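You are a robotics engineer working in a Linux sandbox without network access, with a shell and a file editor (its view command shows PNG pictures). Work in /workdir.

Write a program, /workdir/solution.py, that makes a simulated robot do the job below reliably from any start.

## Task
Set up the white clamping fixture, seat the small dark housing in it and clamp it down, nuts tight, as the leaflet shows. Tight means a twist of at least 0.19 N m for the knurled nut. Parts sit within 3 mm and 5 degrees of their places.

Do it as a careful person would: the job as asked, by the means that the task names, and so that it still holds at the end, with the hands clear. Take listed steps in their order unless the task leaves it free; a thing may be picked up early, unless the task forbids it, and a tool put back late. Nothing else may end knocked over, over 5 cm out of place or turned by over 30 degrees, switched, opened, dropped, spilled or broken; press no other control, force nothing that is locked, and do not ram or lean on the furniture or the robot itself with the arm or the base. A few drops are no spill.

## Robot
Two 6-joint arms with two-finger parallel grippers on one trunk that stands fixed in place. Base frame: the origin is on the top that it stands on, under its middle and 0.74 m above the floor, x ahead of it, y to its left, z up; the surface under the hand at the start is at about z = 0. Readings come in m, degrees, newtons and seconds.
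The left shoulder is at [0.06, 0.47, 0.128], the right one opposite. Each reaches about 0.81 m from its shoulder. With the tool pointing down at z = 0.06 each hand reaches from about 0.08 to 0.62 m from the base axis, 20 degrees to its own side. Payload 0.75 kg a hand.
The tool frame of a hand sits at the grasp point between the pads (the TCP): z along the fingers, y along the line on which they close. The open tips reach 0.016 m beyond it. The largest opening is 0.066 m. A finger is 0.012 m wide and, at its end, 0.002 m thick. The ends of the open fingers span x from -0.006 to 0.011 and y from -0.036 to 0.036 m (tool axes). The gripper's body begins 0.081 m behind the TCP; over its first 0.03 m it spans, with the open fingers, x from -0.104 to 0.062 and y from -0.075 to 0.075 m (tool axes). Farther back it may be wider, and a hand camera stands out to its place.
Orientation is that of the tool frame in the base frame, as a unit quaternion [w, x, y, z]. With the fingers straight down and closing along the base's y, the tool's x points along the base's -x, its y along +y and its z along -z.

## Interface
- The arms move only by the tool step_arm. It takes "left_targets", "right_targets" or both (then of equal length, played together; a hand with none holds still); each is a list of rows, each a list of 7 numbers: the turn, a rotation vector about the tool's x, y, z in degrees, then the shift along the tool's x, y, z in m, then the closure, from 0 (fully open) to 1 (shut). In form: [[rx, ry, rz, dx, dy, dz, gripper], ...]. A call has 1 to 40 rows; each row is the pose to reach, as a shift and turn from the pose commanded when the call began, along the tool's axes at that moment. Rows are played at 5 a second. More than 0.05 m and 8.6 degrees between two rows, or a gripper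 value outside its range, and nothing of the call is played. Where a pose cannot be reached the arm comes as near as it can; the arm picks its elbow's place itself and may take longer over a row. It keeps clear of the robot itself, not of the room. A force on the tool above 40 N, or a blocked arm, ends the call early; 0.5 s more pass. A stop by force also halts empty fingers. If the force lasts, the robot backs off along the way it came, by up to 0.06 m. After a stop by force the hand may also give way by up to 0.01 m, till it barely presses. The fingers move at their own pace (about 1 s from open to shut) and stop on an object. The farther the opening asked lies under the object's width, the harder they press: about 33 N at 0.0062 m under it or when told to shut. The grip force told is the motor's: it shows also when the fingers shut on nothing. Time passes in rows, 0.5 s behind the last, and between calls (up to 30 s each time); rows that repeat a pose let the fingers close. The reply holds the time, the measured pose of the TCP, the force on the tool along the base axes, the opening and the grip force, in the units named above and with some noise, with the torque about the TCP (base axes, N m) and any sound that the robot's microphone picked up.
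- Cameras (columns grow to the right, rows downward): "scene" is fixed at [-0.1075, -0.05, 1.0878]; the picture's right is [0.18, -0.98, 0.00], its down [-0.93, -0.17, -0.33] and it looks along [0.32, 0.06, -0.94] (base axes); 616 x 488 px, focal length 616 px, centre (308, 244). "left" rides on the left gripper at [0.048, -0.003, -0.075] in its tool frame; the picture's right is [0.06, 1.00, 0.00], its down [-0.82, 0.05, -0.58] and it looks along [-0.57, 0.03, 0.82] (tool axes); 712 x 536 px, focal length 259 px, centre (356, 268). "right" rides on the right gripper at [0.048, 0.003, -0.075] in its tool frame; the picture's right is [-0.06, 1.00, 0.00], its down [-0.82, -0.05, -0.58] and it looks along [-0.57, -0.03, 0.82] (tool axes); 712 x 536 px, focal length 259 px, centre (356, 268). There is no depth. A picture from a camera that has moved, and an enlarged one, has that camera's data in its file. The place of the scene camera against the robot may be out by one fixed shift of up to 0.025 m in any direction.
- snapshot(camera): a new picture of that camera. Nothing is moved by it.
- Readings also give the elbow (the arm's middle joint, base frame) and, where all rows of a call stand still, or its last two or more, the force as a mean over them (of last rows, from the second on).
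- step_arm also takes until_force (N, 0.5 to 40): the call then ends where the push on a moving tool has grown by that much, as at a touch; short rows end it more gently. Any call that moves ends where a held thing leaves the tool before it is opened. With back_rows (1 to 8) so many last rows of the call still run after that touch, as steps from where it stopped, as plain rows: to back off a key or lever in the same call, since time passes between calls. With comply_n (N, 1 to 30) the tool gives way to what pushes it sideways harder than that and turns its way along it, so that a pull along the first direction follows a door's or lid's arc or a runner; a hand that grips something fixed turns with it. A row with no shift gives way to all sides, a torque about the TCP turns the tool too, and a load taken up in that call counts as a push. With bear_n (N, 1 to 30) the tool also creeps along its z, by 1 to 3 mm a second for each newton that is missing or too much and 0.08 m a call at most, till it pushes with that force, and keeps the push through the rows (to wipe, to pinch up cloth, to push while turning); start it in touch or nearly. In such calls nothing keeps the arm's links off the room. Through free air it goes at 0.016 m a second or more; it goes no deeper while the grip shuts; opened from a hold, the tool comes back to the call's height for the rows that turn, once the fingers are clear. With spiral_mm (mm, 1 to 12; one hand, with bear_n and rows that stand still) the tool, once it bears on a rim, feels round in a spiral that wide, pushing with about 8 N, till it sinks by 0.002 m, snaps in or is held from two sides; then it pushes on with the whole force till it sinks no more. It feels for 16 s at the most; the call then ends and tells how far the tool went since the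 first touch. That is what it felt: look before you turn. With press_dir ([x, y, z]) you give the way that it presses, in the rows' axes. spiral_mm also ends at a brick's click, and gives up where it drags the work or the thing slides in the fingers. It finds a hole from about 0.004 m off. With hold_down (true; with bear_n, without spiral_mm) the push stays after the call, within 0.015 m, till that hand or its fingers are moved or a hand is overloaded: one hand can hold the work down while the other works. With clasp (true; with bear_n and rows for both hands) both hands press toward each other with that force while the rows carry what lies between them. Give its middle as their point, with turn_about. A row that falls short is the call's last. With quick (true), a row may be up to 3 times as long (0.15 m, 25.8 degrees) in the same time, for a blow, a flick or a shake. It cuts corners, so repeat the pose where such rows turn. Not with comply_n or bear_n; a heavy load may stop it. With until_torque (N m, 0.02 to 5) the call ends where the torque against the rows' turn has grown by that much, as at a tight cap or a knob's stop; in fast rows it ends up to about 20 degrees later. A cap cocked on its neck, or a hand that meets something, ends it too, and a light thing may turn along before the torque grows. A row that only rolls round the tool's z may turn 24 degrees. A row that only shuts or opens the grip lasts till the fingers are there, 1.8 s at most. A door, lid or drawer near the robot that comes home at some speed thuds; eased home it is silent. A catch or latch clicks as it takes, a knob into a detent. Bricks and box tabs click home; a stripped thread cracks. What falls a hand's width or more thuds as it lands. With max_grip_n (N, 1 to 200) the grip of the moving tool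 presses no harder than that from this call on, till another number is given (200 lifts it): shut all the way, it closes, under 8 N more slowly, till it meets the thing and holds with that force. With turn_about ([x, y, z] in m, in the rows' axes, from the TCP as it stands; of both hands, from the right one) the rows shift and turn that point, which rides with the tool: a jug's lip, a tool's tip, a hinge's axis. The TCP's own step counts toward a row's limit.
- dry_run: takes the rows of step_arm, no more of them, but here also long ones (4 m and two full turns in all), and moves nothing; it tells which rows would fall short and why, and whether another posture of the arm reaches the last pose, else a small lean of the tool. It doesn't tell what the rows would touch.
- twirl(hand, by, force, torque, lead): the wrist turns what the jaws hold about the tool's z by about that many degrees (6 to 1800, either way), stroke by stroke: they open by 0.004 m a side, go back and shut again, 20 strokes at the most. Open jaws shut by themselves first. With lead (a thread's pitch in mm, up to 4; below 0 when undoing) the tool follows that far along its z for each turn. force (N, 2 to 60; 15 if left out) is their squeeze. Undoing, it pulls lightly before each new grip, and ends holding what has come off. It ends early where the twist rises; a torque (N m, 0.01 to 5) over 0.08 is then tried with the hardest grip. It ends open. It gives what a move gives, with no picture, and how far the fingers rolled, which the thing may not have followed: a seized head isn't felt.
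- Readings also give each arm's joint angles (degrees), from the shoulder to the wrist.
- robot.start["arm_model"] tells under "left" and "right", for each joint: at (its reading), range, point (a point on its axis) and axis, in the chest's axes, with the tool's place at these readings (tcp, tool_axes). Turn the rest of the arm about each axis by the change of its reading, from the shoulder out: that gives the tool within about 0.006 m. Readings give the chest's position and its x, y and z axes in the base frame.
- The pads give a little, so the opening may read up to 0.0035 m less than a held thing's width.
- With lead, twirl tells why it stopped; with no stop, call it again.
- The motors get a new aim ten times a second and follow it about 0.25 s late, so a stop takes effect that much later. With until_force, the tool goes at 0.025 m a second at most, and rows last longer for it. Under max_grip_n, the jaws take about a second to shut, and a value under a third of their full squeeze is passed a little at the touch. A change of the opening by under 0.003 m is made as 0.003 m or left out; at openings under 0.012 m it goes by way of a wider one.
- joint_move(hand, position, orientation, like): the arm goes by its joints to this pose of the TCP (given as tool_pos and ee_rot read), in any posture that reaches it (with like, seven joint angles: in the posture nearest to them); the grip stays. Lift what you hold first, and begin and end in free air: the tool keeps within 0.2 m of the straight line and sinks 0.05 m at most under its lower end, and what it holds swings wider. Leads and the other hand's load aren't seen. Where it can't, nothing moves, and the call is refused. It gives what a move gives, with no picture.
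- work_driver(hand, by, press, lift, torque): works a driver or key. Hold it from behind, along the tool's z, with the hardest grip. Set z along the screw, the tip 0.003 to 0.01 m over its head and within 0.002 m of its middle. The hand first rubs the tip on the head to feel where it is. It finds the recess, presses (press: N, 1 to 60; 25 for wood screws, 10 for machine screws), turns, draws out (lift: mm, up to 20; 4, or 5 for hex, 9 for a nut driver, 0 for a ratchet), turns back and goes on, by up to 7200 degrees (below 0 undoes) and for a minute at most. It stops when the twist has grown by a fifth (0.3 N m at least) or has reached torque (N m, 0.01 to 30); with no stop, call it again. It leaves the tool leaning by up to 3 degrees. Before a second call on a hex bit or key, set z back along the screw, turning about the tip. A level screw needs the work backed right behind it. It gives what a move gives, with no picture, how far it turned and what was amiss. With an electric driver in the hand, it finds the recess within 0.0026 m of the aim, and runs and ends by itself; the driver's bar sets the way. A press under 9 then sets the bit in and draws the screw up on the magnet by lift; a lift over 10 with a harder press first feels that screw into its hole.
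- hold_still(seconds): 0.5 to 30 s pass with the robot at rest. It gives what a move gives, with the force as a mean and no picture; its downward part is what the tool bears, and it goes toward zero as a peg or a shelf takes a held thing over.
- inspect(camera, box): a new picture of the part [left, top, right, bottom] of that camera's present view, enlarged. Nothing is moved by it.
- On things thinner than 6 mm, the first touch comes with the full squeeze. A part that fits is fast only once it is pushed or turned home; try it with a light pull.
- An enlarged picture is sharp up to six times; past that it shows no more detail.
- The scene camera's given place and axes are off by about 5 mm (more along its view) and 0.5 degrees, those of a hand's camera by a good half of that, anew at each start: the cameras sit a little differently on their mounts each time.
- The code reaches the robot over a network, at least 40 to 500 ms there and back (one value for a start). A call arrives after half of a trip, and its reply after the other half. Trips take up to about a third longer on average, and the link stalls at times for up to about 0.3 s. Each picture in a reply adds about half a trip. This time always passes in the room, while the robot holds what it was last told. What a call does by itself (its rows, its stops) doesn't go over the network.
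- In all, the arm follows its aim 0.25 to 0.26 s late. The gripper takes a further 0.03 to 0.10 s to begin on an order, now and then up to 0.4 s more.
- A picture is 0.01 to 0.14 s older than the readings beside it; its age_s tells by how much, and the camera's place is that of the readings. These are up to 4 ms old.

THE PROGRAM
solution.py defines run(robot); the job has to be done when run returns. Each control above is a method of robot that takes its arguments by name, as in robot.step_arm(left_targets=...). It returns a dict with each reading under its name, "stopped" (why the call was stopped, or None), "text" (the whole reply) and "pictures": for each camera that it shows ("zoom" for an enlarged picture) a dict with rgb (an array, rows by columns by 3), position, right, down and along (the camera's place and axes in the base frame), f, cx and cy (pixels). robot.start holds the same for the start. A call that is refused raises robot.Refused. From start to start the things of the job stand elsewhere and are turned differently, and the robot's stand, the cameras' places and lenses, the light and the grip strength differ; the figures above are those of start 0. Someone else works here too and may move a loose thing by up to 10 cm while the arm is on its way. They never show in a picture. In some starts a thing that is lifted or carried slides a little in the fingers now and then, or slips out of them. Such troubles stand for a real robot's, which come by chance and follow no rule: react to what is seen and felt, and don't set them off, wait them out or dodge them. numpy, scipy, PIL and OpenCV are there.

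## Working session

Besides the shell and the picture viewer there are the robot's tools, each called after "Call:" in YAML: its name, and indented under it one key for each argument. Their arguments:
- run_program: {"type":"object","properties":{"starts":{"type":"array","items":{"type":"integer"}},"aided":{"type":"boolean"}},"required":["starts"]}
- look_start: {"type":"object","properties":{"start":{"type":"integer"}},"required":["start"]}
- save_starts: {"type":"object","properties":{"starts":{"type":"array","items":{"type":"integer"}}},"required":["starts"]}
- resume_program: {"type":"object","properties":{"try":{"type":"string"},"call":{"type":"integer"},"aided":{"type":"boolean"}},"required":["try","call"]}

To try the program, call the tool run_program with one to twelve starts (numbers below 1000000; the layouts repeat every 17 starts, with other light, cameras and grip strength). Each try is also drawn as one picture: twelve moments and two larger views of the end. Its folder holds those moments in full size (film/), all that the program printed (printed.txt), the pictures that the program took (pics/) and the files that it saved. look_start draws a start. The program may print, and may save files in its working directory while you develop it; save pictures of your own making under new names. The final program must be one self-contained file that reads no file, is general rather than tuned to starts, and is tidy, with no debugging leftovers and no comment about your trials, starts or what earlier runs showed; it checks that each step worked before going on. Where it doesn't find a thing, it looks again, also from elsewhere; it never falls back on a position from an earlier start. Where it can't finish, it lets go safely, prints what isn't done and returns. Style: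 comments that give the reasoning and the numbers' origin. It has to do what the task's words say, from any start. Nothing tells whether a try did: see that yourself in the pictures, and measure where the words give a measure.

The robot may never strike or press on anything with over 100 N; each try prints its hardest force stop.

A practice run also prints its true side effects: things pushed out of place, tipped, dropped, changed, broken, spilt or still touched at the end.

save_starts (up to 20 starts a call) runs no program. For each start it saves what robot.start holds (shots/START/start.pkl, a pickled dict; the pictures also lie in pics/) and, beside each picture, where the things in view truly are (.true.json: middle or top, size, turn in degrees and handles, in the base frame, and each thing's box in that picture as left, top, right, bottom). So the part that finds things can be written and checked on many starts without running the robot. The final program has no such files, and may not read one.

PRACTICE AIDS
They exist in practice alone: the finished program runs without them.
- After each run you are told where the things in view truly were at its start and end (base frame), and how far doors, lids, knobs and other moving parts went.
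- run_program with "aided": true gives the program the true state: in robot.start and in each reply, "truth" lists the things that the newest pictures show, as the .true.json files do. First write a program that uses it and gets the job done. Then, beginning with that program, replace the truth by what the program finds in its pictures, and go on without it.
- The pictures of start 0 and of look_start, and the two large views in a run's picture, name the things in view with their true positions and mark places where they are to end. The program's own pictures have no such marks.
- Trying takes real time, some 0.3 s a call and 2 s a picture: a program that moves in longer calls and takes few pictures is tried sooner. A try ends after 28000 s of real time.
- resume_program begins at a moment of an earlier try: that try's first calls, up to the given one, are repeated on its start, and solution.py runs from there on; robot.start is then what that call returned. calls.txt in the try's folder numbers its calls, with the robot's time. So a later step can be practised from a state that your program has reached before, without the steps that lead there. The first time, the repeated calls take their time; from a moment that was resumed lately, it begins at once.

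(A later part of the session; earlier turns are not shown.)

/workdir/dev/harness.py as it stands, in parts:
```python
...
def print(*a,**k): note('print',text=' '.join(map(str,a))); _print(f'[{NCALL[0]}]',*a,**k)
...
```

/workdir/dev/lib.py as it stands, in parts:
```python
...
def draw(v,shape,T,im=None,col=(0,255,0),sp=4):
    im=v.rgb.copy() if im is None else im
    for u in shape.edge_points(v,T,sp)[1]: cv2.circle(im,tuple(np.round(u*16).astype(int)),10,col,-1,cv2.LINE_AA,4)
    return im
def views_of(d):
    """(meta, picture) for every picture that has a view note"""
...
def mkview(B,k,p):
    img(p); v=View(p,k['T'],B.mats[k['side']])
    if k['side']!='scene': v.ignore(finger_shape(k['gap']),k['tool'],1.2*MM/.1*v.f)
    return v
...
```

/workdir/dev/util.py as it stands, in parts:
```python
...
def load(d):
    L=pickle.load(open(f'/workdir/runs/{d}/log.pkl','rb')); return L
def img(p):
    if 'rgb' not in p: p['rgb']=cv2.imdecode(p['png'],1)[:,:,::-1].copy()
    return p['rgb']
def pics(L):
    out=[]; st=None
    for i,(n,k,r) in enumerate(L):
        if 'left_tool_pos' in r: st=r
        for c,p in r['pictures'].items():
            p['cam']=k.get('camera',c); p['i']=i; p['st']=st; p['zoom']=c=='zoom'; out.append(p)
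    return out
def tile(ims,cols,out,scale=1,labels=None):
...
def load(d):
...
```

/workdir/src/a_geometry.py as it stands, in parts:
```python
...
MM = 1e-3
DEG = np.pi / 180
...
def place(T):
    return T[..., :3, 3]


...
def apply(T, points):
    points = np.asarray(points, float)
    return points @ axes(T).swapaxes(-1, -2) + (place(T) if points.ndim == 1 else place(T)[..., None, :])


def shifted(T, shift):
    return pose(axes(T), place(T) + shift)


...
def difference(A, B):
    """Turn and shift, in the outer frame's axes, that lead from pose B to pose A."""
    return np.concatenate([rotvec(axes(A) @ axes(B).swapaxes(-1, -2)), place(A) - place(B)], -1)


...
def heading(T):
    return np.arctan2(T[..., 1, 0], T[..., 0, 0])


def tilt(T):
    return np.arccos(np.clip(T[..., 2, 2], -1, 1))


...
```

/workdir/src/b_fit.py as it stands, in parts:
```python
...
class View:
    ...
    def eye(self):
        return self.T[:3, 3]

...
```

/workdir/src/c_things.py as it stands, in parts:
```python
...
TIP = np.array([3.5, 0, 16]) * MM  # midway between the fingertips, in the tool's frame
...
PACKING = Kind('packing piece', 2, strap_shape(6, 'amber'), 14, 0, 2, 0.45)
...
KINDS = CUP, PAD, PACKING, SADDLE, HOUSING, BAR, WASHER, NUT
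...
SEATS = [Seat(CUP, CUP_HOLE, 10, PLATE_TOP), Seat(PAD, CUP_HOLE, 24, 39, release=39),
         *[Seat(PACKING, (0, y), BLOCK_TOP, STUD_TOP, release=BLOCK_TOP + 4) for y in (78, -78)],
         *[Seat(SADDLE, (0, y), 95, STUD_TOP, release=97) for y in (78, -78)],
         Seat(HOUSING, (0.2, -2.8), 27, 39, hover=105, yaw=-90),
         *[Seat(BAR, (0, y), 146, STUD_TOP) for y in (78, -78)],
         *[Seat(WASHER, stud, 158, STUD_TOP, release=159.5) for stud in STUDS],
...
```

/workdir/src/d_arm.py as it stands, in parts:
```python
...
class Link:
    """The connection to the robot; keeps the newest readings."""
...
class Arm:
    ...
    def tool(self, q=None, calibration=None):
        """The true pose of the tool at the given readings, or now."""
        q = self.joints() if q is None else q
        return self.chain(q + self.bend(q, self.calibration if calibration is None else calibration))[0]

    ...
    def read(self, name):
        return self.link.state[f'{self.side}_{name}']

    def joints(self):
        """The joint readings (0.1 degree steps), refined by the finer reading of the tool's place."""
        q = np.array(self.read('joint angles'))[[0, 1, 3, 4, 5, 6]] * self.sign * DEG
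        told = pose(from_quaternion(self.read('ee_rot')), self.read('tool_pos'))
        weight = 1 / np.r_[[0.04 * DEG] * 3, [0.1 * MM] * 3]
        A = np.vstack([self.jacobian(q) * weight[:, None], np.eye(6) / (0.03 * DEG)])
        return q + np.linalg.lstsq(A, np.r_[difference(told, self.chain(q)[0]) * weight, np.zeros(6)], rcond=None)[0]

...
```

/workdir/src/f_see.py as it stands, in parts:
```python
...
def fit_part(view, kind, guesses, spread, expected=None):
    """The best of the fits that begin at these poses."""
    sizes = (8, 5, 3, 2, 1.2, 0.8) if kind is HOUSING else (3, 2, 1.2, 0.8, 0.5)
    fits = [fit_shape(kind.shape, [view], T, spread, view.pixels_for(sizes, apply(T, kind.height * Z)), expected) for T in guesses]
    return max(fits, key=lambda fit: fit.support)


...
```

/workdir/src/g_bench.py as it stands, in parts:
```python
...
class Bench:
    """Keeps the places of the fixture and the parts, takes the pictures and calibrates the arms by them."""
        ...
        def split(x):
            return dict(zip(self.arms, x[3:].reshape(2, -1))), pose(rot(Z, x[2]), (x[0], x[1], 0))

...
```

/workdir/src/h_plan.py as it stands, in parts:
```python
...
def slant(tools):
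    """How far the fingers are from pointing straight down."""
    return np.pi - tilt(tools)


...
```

Call:
run_program:
  starts: [10,13]
  aided: true

```text
start 10: the program ran to its end; ended at 275 s after 145 calls; force stops 0; side effects: none; picture: runs/011_start10/film.png
truly, at the start (base frame, m): locating cup middle [0.063, -0.165, 0.015], turned -72.0 degrees; nose pad middle [0.45, -0.005, 0.024], turned -90.0 degrees; small axle housing middle [0.359, -0.422, 0.068], turned 0.0 degrees; brass packing piece middle [0.248, -0.055, 0.003], turned -72.0 degrees; vee saddle middle [0.209, -0.159, 0.012], turned -2.0 degrees; clamp bar middle [0.226, -0.527, 0.006], turned -135.0 degrees; brass packing piece middle [0.298, 0.012, 0.003], turned -82.0 degrees; vee saddle middle [0.468, -0.16, 0.012], turned 12.0 degrees; clamp bar middle [0.474, -0.309, 0.006], turned 49.0 degrees; thick washer middle [0.379, 0.067, 0.003], turned 87.0 degrees; thick washer middle [0.218, 0.046, 0.003], turned -20.0 degrees; thick washer middle [0.334, 0.098, 0.003], turned 127.0 degrees; thick washer middle [0.164, -0.282, 0.003], turned 20.0 degrees; knurled nut middle [0.139, 0.055, 0.01], turned 52.0 degrees; knurled nut middle [0.162, -0.107, 0.01], turned 11.0 degrees; knurled nut middle [0.243, -0.242, 0.01], turned -51.0 degrees
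truly, at the end (base frame, m): locating cup middle [0.362, -0.27, 0.026], turned 62.0 degrees; nose pad middle [0.362, -0.27, 0.026], turned -157.0 degrees; small axle housing middle [0.359, -0.422, 0.068], turned 0.0 degrees; brass packing piece middle [0.248, -0.055, 0.003], turned -72.0 degrees; vee saddle middle [0.209, -0.159, 0.012], turned -2.0 degrees; clamp bar middle [0.226, -0.527, 0.006], turned -135.0 degrees; brass packing piece middle [0.298, 0.012, 0.003], turned -82.0 degrees; vee saddle middle [0.468, -0.16, 0.012], turned 12.0 degrees; clamp bar middle [0.474, -0.309, 0.006], turned 49.0 degrees; thick washer middle [0.379, 0.067, 0.003], turned 87.0 degrees; thick washer middle [0.218, 0.046, 0.003], turned -20.0 degrees; thick washer middle [0.334, 0.098, 0.003], turned 127.0 degrees; thick washer middle [0.164, -0.282, 0.003], turned 20.0 degrees; knurled nut middle [0.139, 0.055, 0.01], turned 52.0 degrees; knurled nut middle [0.162, -0.107, 0.01], turned 11.0 degrees; knurled nut middle [0.243, -0.242, 0.01], turned -51.0 degrees
[121] unconfirmed nose pad 0.75 [-30.  -26.3   4.6   0.5  -1.2  15.6]
[123] Trying again: the right hand can not get at the packing piece.
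[127] Trying again: the right hand can not get at the packing piece.
[129] Trying again: no way to bring a packing piece to its place.
[131] Trying again: no way to bring a packing piece to its place.
[133] Trying again: no way to bring a packing piece to its place.
[135] Trying again: no way to bring a packing piece to its place.
[137] Trying again: no way to bring a packing piece to its place.
[139] Trying again: no way to bring a packing piece to its place.
[141] Trying again: no way to bring a packing piece to its place.
[143] Trying again: no way to bring a packing piece to its place.
[145] Not done: the packing piece could not be brought to its place.

start 13: the program ran to its end; ended at 256 s after 155 calls; force stops 0; side effects: none; picture: runs/011_start13/film.png
truly, at the start (base frame, m): locating cup middle [0.153, 0.169, 0.015], turned -116.0 degrees; nose pad middle [0.45, 0.295, 0.024], turned -90.0 degrees; small axle housing middle [0.367, -0.203, 0.06], turned 11.0 degrees; brass packing piece middle [0.353, 0.22, 0.011], turned -76.0 degrees; vee saddle middle [0.207, 0.432, 0.012], turned -80.0 degrees; clamp bar middle [0.193, -0.164, 0.006], turned 122.0 degrees; brass packing piece middle [0.294, 0.32, 0.003], turned -108.0 degrees; vee saddle middle [0.332, 0.405, 0.012], turned 58.0 degrees; clamp bar middle [0.221, 0.027, 0.006], turned -147.0 degrees; thick washer middle [0.238, 0.161, 0.003], turned -63.0 degrees; thick washer middle [0.067, 0.215, 0.003], turned -99.0 degrees; thick washer middle [0.07, 0.318, 0.003], turned -143.0 degrees; thick washer middle [0.235, 0.113, 0.003], turned 142.0 degrees; knurled nut middle [0.395, 0.322, 0.01], turned -87.0 degrees; knurled nut middle [0.142, 0.077, 0.01], turned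 -81.0 degrees; knurled nut middle [0.479, 0.098, 0.01], turned -132.0 degrees
truly, at the end (base frame, m): locating cup middle [0.362, 0.031, 0.026], turned -57.0 degrees; nose pad middle [0.362, 0.031, 0.026], turned -157.0 degrees; small axle housing middle [0.367, -0.203, 0.06], turned 11.0 degrees; brass packing piece middle [0.238, -0.07, 0.003], turned -29.0 degrees; vee saddle middle [0.207, 0.432, 0.012], turned -80.0 degrees; clamp bar middle [0.193, -0.164, 0.006], turned 122.0 degrees; brass packing piece middle [0.37, 0.117, 0.092], turned -89.0 degrees; vee saddle middle [0.332, 0.405, 0.012], turned 58.0 degrees; clamp bar middle [0.221, 0.027, 0.006], turned -147.0 degrees; thick washer middle [0.238, 0.161, 0.003], turned -63.0 degrees; thick washer middle [0.067, 0.215, 0.003], turned -99.0 degrees; thick washer middle [0.07, 0.318, 0.003], turned -143.0 degrees; thick washer middle [0.235, 0.113, 0.003], turned 142.0 degrees; knurled nut middle [0.395, 0.322, 0.01], turned -87.0 degrees; knurled nut middle [0.142, 0.077, 0.01], turned -81.0 degrees; knurled nut middle [0.479, 0.098, 0.01], turned -132.0 degrees
[67] Trying again: the nose pad is not where it was seen.
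[100] unconfirmed nose pad 0.16 [ 59.1 -11.    0.5   0.8   9.5  14.3]
[137] Trying again: the right hand can not get at the packing piece.
[139] Trying again: no way to bring a packing piece to its place.
[141] Trying again: no way to bring a packing piece to its place.
[143] Trying again: no way to bring a packing piece to its place.
[145] Trying again: no way to bring a packing piece to its place.
[147] Trying again: no way to bring a packing piece to its place.
[149] Trying again: no way to bring a packing piece to its place.
[151] Trying again: no way to bring a packing piece to its place.
[153] Trying again: no way to bring a packing piece to its place.
[155] Not done: the packing piece could not be brought to its place.
```

View /workdir/runs/011_start13/film.png

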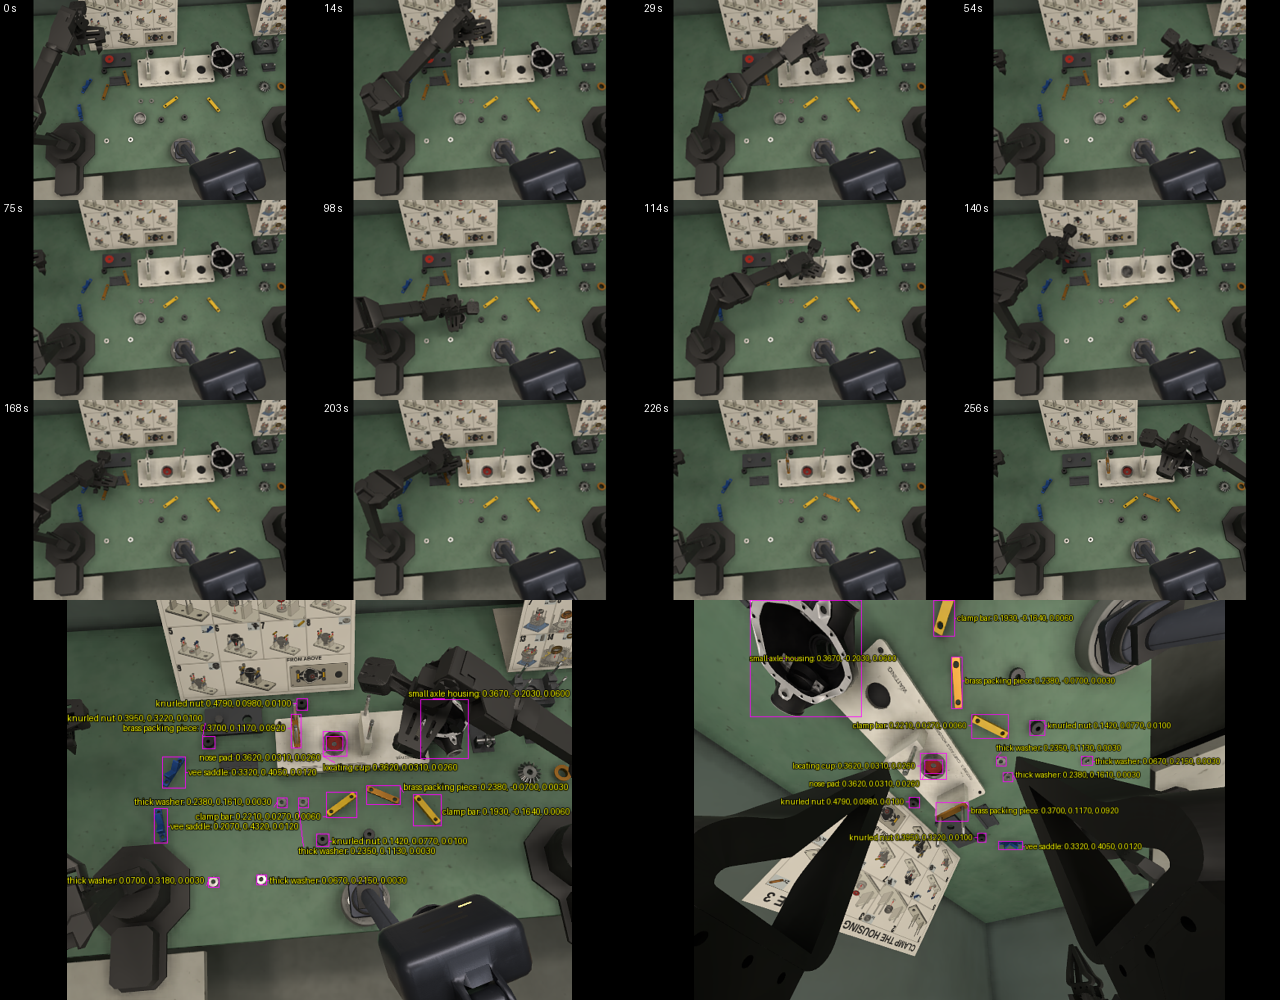

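```bash
cd /workdir/dev; cat > show.py <<'E'
from lib import *
# show.py run [first last] : a compact account of a run's notes
def f(v,s=MM,n=1): return '('+','.join(f'{x/s:.{n}f}' for x in np.ravel(v))+')'
def dd(d): return f(d[:3],DEG)+f(d[3:])
def main(d,a=0,b=10**9,only=None):
    L=load(d); n=0; truth=[]; t=0
    for name,k,r in L:
        if 'n' in r: n=r['n']
        if r.get('truth'): truth=r['truth']
        t=r.get('time',t)
        if not a<=n<=b: continue
        s=None; tag=name[5:]
        if only and tag not in only and name not in only: continue
        if tag=='pick': s=f"{k['kind']} moved {dd(difference(k['after'],k['before']))} at {f(place(k['after']),n=0)} slant {slant(k['tool'])/DEG:.0f}"
        elif tag=='grip': s=f"{k['kind']} off {dd(difference(k['got'],k['want']))} gap {k['gap']/MM:.1f} F {k['force']}"
        elif tag=='load': s=f"{k['kind']} change {dd(difference(k['after'],k['before']))} sup {k['support']:.2f} gap {k['gap']/MM:.1f}"
        elif tag=='aim': s=f"{k['kind']} local {dd(difference(k['local'],k['fixture']))} sup {k['support']:.2f} n {k['points']}"
        elif tag in('enter','seated'): s=f"{k['kind']} short {k['short']/MM:.1f} off {dd(k['off'])} F {k['force']}"
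        elif tag=='confirm': s=f"{k['kind']} sup {k['support']:.2f} err {dd(k['error'])} n {k['points']}"
        elif tag=='trim': s=f(k['error'][0],DEG,2)+f(k['error'][1:],MM,2)
        elif tag=='plan': s=f"{k['kind']} {k['side']} cost {k['cost']:.1f} relay {k['relay']:.1f} slant {k['slant']/DEG:.0f}"
        elif tag=='print': s=k['text'][:200]
        elif tag=='checkpoint': s=f"{k['tag']} left {k['left']} t {t}"
        elif tag=='lag' and only: s=f"{k['side']} missed {f(k['missed'],DEG,2)}"
        elif tag=='found' and only: s=f"{k['kind']} {f(place(k['T']),n=0)} tilt {tilt(k['T'])/DEG:.0f} sup {k['support']:.2f} match {k['match']:.2f}"
        elif name.startswith('note:') and tag not in('lag','found','view','cal','stock','fingers'): s=' '.join(f'{a}={np.round(v,3) if not isinstance(v,(str,type(None))) else v}' for a,v in k.items())
        elif r.get('stopped'): tag=name; s=r['stopped']
        if s: print(n,tag,s)
if __name__=='__main__':
    A=sys.argv[1:]; main(A[0],int(A[1]) if len(A)>1 else 0,int(A[2]) if len(A)>2 else 10**9,A[3:] or None)
E
python show.py 011_start13 0 138
```

```text
41 checkpoint seat left 17 t 74.8
43 pick locating cup moved (0.1,-0.1,0.2)(0.2,0.6,-0.4) at (157,169,-0) slant 13
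44 trim (-0.03)(-1.04,-2.32)
45 trim (0.01)(0.64,-0.40)
46 trim (0.20)(0.16,-0.28)
48 grip locating cup off (-0.1,0.2,-0.8)(-1.5,1.5,-1.9) gap 53.4 F 32.9
51 load locating cup change (-0.2,0.1,-0.3)(0.2,0.0,-0.0) sup 1.00 gap 53.4
51 plan locating cup left cost 1.3 relay 3.8 slant 13
53 load locating cup change (-0.2,0.2,-1.1)(0.3,-0.1,-0.1) sup 0.81 gap 53.4
54 aim locating cup local (0.0,-0.2,0.1)(0.4,1.1,-0.1) sup 0.92 n 488
55 trim (0.66)(0.67,1.73)
56 trim (-0.12)(0.60,-1.54)
57 trim (-0.17)(0.46,-0.32)
59 enter locating cup short 0.8 off (0.1,-0.2,0.0)(-0.4,-0.3,1.8) F [1.4, -0.8, -1.7]
60 seated locating cup short 1.0 off (0.0,-0.1,0.1)(-0.5,-0.4,1.5) F [-0.7, 1.6, 1.9]
65 confirm locating cup sup 0.67 err (-0.1,-0.0,-0.8)(-1.0,0.9,1.5) n 488
65 checkpoint seat left 16 t 119.0
67 print Trying again: the nose pad is not where it was seen.
80 pick nose pad moved (0.3,0.6,-2.3)(-0.7,0.6,1.2) at (454,295,23) slant 13
81 trim (-0.23)(1.03,0.13)
82 trim (0.37)(0.46,0.21)
84 grip nose pad off (-0.0,0.0,-0.6)(-1.2,-0.9,-1.0) gap 35.9 F 12.6
87 load nose pad change (-0.9,0.1,-0.4)(-2.7,-0.2,1.3) sup 0.73 gap 36.1
87 plan nose pad left cost 1.3 relay 3.4 slant 13
89 load nose pad change (-0.4,-0.7,-1.0)(-0.3,0.0,0.6) sup 0.72 gap 36.1
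90 aim nose pad local (-0.2,0.0,0.0)(0.2,-0.3,-0.1) sup 0.94 n 351
91 trim (-0.06)(-1.95,-2.42)
92 trim (-0.09)(-0.72,0.28)
93 trim (-0.19)(-0.46,-0.20)
95 enter nose pad short 1.7 off (-0.8,0.2,0.2)(0.8,-0.7,16.7) F [-0.8, -0.6, 4.9]
95 seated nose pad short 1.7 off (-0.8,0.2,0.2)(0.8,-0.7,16.7) F [-0.8, -0.6, 4.9]
100 confirm nose pad sup 0.16 err (3.4,-0.6,0.0)(0.8,9.5,14.3) n 358
100 print unconfirmed nose pad 0.16 [ 59.1 -11.    0.5   0.8   9.5  14.3]
100 checkpoint seat left 15 t 162.1
102 pick packing piece moved (-0.1,-0.3,0.2)(1.0,0.2,-3.7) at (299,319,-4) slant 0
103 trim (0.08)(0.23,-1.04)
105 grip packing piece off (0.1,0.1,-0.0)(-0.8,0.5,1.2) gap 13.1 F 33.6
108 load packing piece change (-0.0,-2.9,0.2)(0.3,-0.2,-0.9) sup 0.89 gap 13.1
108 plan packing piece left cost 0.4 relay 3.0 slant 3
110 load packing piece change (0.6,3.6,-0.0)(-0.1,-0.0,-1.7) sup 0.94 gap 13.1
111 aim packing piece local (0.2,-0.0,-0.0)(0.3,-0.1,0.6) sup 0.91 n 503
112 trim (0.20)(-0.28,1.00)
113 trim (-0.25)(0.03,-0.15)
114 enter packing piece short 3.0 off (0.2,0.3,0.2)(0.1,-0.2,78.0) F [2.9, -2.8, 0.3]
115 seated packing piece short 3.0 off (0.1,-0.2,0.1)(0.9,-0.1,7.0) F [-0.1, 0.5, 1.3]
120 confirm packing piece sup 0.88 err (3.0,1.5,1.1)(0.5,0.1,0.2) n 232
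120 checkpoint seat left 14 t 194.4
122 pick packing piece moved (-2.0,-6.0,0.2)(1.4,0.4,-4.5) at (358,220,3) slant 0
123 trim (0.06)(-2.93,0.71)
124 trim (-0.08)(0.62,0.06)
126 grip packing piece off (-0.6,0.2,0.2)(-1.2,-4.6,-0.6) gap 13.1 F 33.3
129 load packing piece change (1.0,0.1,0.2)(1.3,-0.2,-1.0) sup 0.92 gap 13.1
129 plan packing piece left cost inf relay 3.1 slant 10
131 load packing piece change (-1.9,0.9,0.0)(0.1,-0.0,-0.5) sup 0.84 gap 13.1
137 pick packing piece moved (0.2,0.0,1.3)(0.8,3.9,-5.2) at (242,-66,-5) slant 6
137 print Trying again: the right hand can not get at the packing piece.
```

```bash
cd /workdir/dev; cat > trace.py <<'E'
from lib import *
from show import f,dd
import zlib,io,os
def job_at(d,n,st):
    ns=sorted(int(p.split('_')[-1][:-3]) for p in glob.glob(f'/workdir/runs/{d}/state_*.pz')); m=max([x for x in ns if x<=n] or ns[:1])
    link=Link(types.SimpleNamespace(start=st))
    class U(pickle.Unpickler):
        def persistent_load(self,i):
            return {'kind':lambda:[k for k in KINDS if k.name==i[1]][0],'seat':lambda:SEATS[i[1]],'link':lambda:link,'class':lambda:globals()[i[1]]}[i[0]]()
    return U(io.BytesIO(zlib.decompress(open(f'/workdir/runs/{d}/state_{m}.pz','rb').read()))).load()
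if __name__=='__main__':
  d,a,b=sys.argv[1],int(sys.argv[2]),int(sys.argv[3]); L=load(d); J=job_at(d,a,L[0][2]); n=0
  for name,k,r in L:
    n=r.get('n',n)
    if a<=n<=b and 'left_tool_pos' in r:
        J.link.state=r; side=k.get('hand') or ('left' if 'left_targets' in k else 'right'); arm=J.bench.arms[side=='right']; T=arm.tool()
        print(n,name,len(k.get(side+'_targets',[])),side[0],'t',r['time'],'tip',f(apply(T,TIP)),'yaw',f(heading(T),DEG),'q',f(arm.joints(),DEG,2),'gap',f(arm.gap),'F',r[side+'_contact_force'],r['stopped'] or '')
E
python trace.py 011_start13 101 127; cat > pics.py <<'E'
from lib import *
# pics.py run cols scale n n n ... : the pictures of these calls
d=sys.argv[1]; ns=list(map(int,sys.argv[4:])); L=load(d); P={r['n']:list(r['pictures'].values())[0] for n,k,r in L if r.get('n') in ns and r['pictures']}
ns=[n for n in ns if n in P]; tile([img(P[n]) for n in ns],int(sys.argv[2]),'/workdir/tmp/a.png',float(sys.argv[3]),ns)
E
python pics.py 011_start13 3 0.7 67 80 87 89 100 102 108 110 120; python show.py 011_start13 66 80 found
```

```text
101 step_arm 22 l t 168.5 tip (297.0,320.6,43.0) yaw (161.6) q (-31.64,-3.87,128.95,-0.84,56.40,-11.91) gap (27.9) F [0.0, -0.2, 0.2] 
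103 step_arm 6 l t 171.2 tip (297.5,320.5,7.1) yaw (161.8) q (-31.61,1.09,131.71,-0.80,48.71,-12.09) gap (27.9) F [-0.3, 0.0, 1.5] 
104 step_arm 5 l t 172.8 tip (296.6,320.5,-0.1) yaw (161.8) q (-31.70,2.01,132.41,-0.81,46.99,-12.22) gap (27.7) F [-3.5, 3.3, 18.0] 
105 step_arm 1 l t 174.1 tip (296.8,320.0,-0.1) yaw (161.8) q (-31.71,2.00,132.41,-0.89,46.88,-12.20) gap (13.1) F [-2.7, 2.4, 16.5] 
106 step_arm 6 l t 175.9 tip (295.4,320.7,14.2) yaw (161.9) q (-31.71,-0.35,131.70,-0.97,50.01,-12.20) gap (13.1) F [0.4, -0.8, -3.6] 
107 step_arm 2 l t 176.9 tip (294.4,321.2,28.0) yaw (161.9) q (-31.70,-2.38,130.77,-1.00,53.07,-12.14) gap (13.1) F [0.6, 0.5, -2.7] 
109 step_arm 15 l t 181.0 tip (370.6,116.4,192.4) yaw (179.9) q (-46.76,24.92,58.93,-3.46,98.99,-45.60) gap (13.1) F [-4.0, 3.4, -2.7] 
112 step_arm 6 l t 183.4 tip (371.8,115.0,178.2) yaw (179.8) q (-48.21,24.21,62.72,-0.26,94.92,-46.54) gap (13.1) F [3.3, -3.6, 0.9] 
113 step_arm 2 l t 184.4 tip (371.5,116.1,178.5) yaw (-179.8) q (-48.21,24.17,62.71,-0.12,95.20,-46.98) gap (13.1) F [4.4, -4.1, 0.2] 
114 step_arm 7 l t 186.4 tip (371.7,115.8,168.9) yaw (-179.8) q (-48.23,24.08,64.70,-0.10,93.20,-46.99) gap (13.1) F [2.9, -2.8, 0.3] 
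115 step_arm 10 l t 189.0 tip (372.5,115.9,97.9) yaw (-179.9) q (-48.29,25.22,76.52,0.23,79.78,-47.19) gap (13.1) F [-0.1, 0.5, 1.3] 
116 step_arm 1 l t 190.1 tip (372.6,115.8,97.6) yaw (-179.9) q (-48.27,25.21,76.59,0.19,79.66,-47.23) gap (22.2) F [-0.1, -0.1, 0.7] 
117 step_arm 9 l t 192.5 tip (372.5,115.7,203.9) yaw (-179.6) q (-48.39,24.38,57.51,0.42,99.50,-47.19) gap (22.2) F [-2.7, 3.4, -2.7] 
118 step_arm 1 l t 194.4 tip (372.5,115.7,203.9) yaw (-179.6) q (-48.39,24.38,57.50,0.41,99.49,-47.19) gap (65.5) F [0.0, -0.2, 0.0] 
121 step_arm 10 l t 198.1 tip (354.7,220.2,53.3) yaw (-165.8) q (-39.41,12.73,104.81,-0.89,64.18,-52.21) gap (27.6) F [-1.3, 1.1, 0.1] 
123 step_arm 6 l t 201.9 tip (359.6,218.9,18.4) yaw (-165.4) q (-39.85,18.33,104.03,0.71,61.90,-53.90) gap (27.6) F [-2.5, 1.9, 0.2] 
124 step_arm 2 l t 202.9 tip (356.1,219.6,18.5) yaw (-165.3) q (-39.94,18.34,104.04,0.34,62.72,-53.90) gap (27.6) F [-1.6, 1.9, 0.6] 
125 step_arm 5 l t 204.6 tip (356.1,217.9,7.1) yaw (-165.2) q (-40.19,19.57,104.66,0.50,60.67,-54.32) gap (27.6) F [0.1, 0.3, 2.1] 
126 step_arm 1 l t 205.6 tip (355.4,214.8,7.0) yaw (-165.1) q (-40.36,19.58,104.64,0.01,60.30,-54.33) gap (13.1) F [1.1, -3.0, 2.4] 
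127 step_arm 6 l t 207.6 tip (355.6,215.0,21.2) yaw (-165.3) q (-40.43,18.29,103.49,0.20,63.00,-54.31) gap (13.1) F [-0.5, 0.1, -2.1] 
77 found nose pad (454,294,22) tilt 0 sup 0.87 match 0.94
78 found nose pad (454,294,22) tilt 0 sup 0.85 match 0.93
80 found nose pad (454,295,23) tilt 1 sup 0.81 match 0.31
```

View /workdir/tmp/a.png

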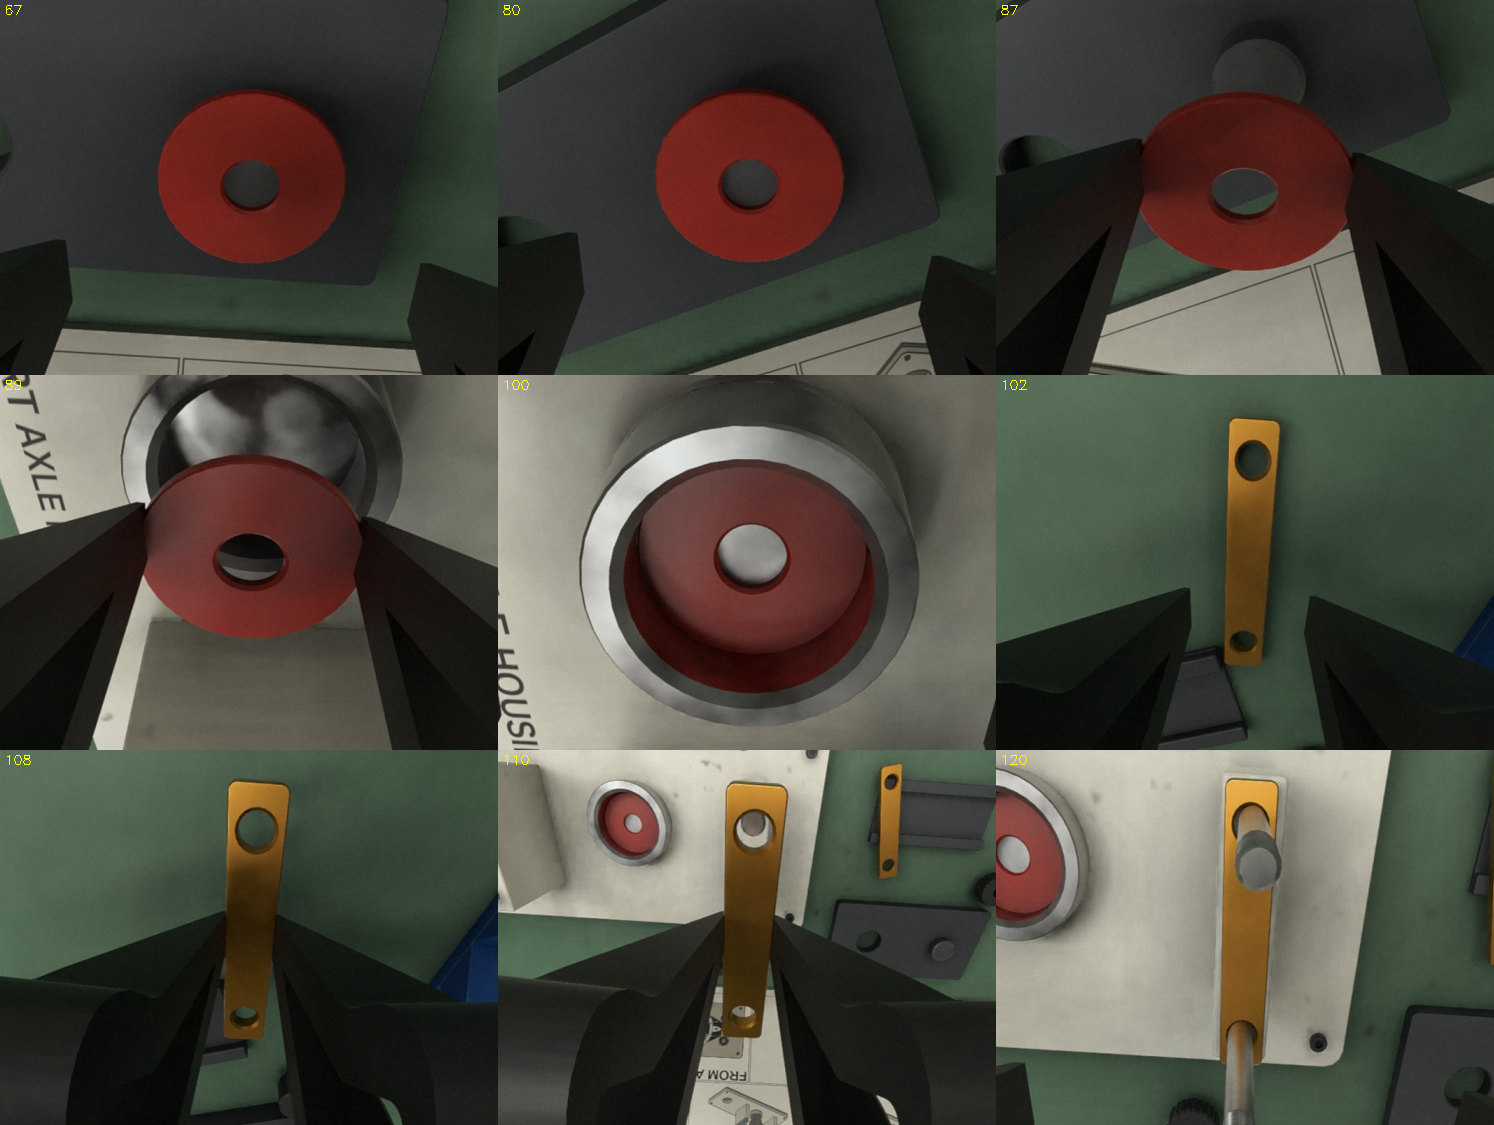

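```bash
cd /workdir/dev; cat >> lib.py <<'E'
def view_at(d,ns):
    L,st,V=views_of(d); B=Bench(Link(types.SimpleNamespace(start=st)))
    out={p['n']:(mkview(B,k,p),k,p.get('truth')) for k,p in V if p['n'] in ns}
    return [out[n] for n in ns]
def notes(d,tag):
    n=0; out=[]
    for name,k,r in load(d):
        n=r.get('n',n)
        if name=='note:'+tag: out.append((n,k))
    return out
E
python - <<'E'
from lib import *
d='011_start13'
(v,k,tr),(v2,k2,_)=view_at(d,[102,110])
T=dict(notes(d,'pick'))[102]['after']; print(T, v.T, v.f, v.centre)
f0=fit_part(v,PACKING,[shifted(T,(v.eye-place(T))*-T[2,3]/(v.eye[2]-T[2,3]))],[1e-3,1e-3,.1,.005,.005,1e-5]); print(f0.T,f0.support)
f1=fit_part(v,PACKING,[T],[.1,.1,.1,.005,.005,.02]); print(f1.T,f1.support)
H=dict(notes(d,'load'))[110]['after']; print(H)
tile([draw(v,PACKING.shape,T)[30:450,250:500],draw(v,PACKING.shape,f0.T)[30:450,250:500],draw(v2,PACKING.shape,k2['tool']@H)[30:450,250:500]],3,'../tmp/a.png',2.2)
E
```

```text
[[-0.95  -0.311 -0.005  0.299]
 [ 0.311 -0.95   0.002  0.319]
 [-0.005  0.     1.    -0.004]
 [ 0.     0.     0.     1.   ]] [[ 0.258  0.792  0.553  0.256]
 [ 0.966 -0.211 -0.148  0.332]
 [-0.     0.572 -0.82   0.131]
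 [ 0.     0.     0.     1.   ]] 576.3 [366.6 428.7]
[[-0.949 -0.314 -0.005  0.299]
 [ 0.314 -0.949  0.002  0.319]
 [-0.005  0.     1.    -0.   ]
 [ 0.     0.     0.     1.   ]] 0.5414634146341464
[[-0.948 -0.312 -0.065  0.299]
 [ 0.311 -0.95   0.034  0.319]
 [-0.072  0.012  0.997 -0.004]
 [ 0.     0.     0.     1.   ]] 0.9901477832512315
[[ 1.     0.002 -0.01   0.002]
 [ 0.002 -1.     0.01  -0.   ]
 [-0.01  -0.01  -1.     0.017]
 [ 0.     0.     0.     1.   ]]
```

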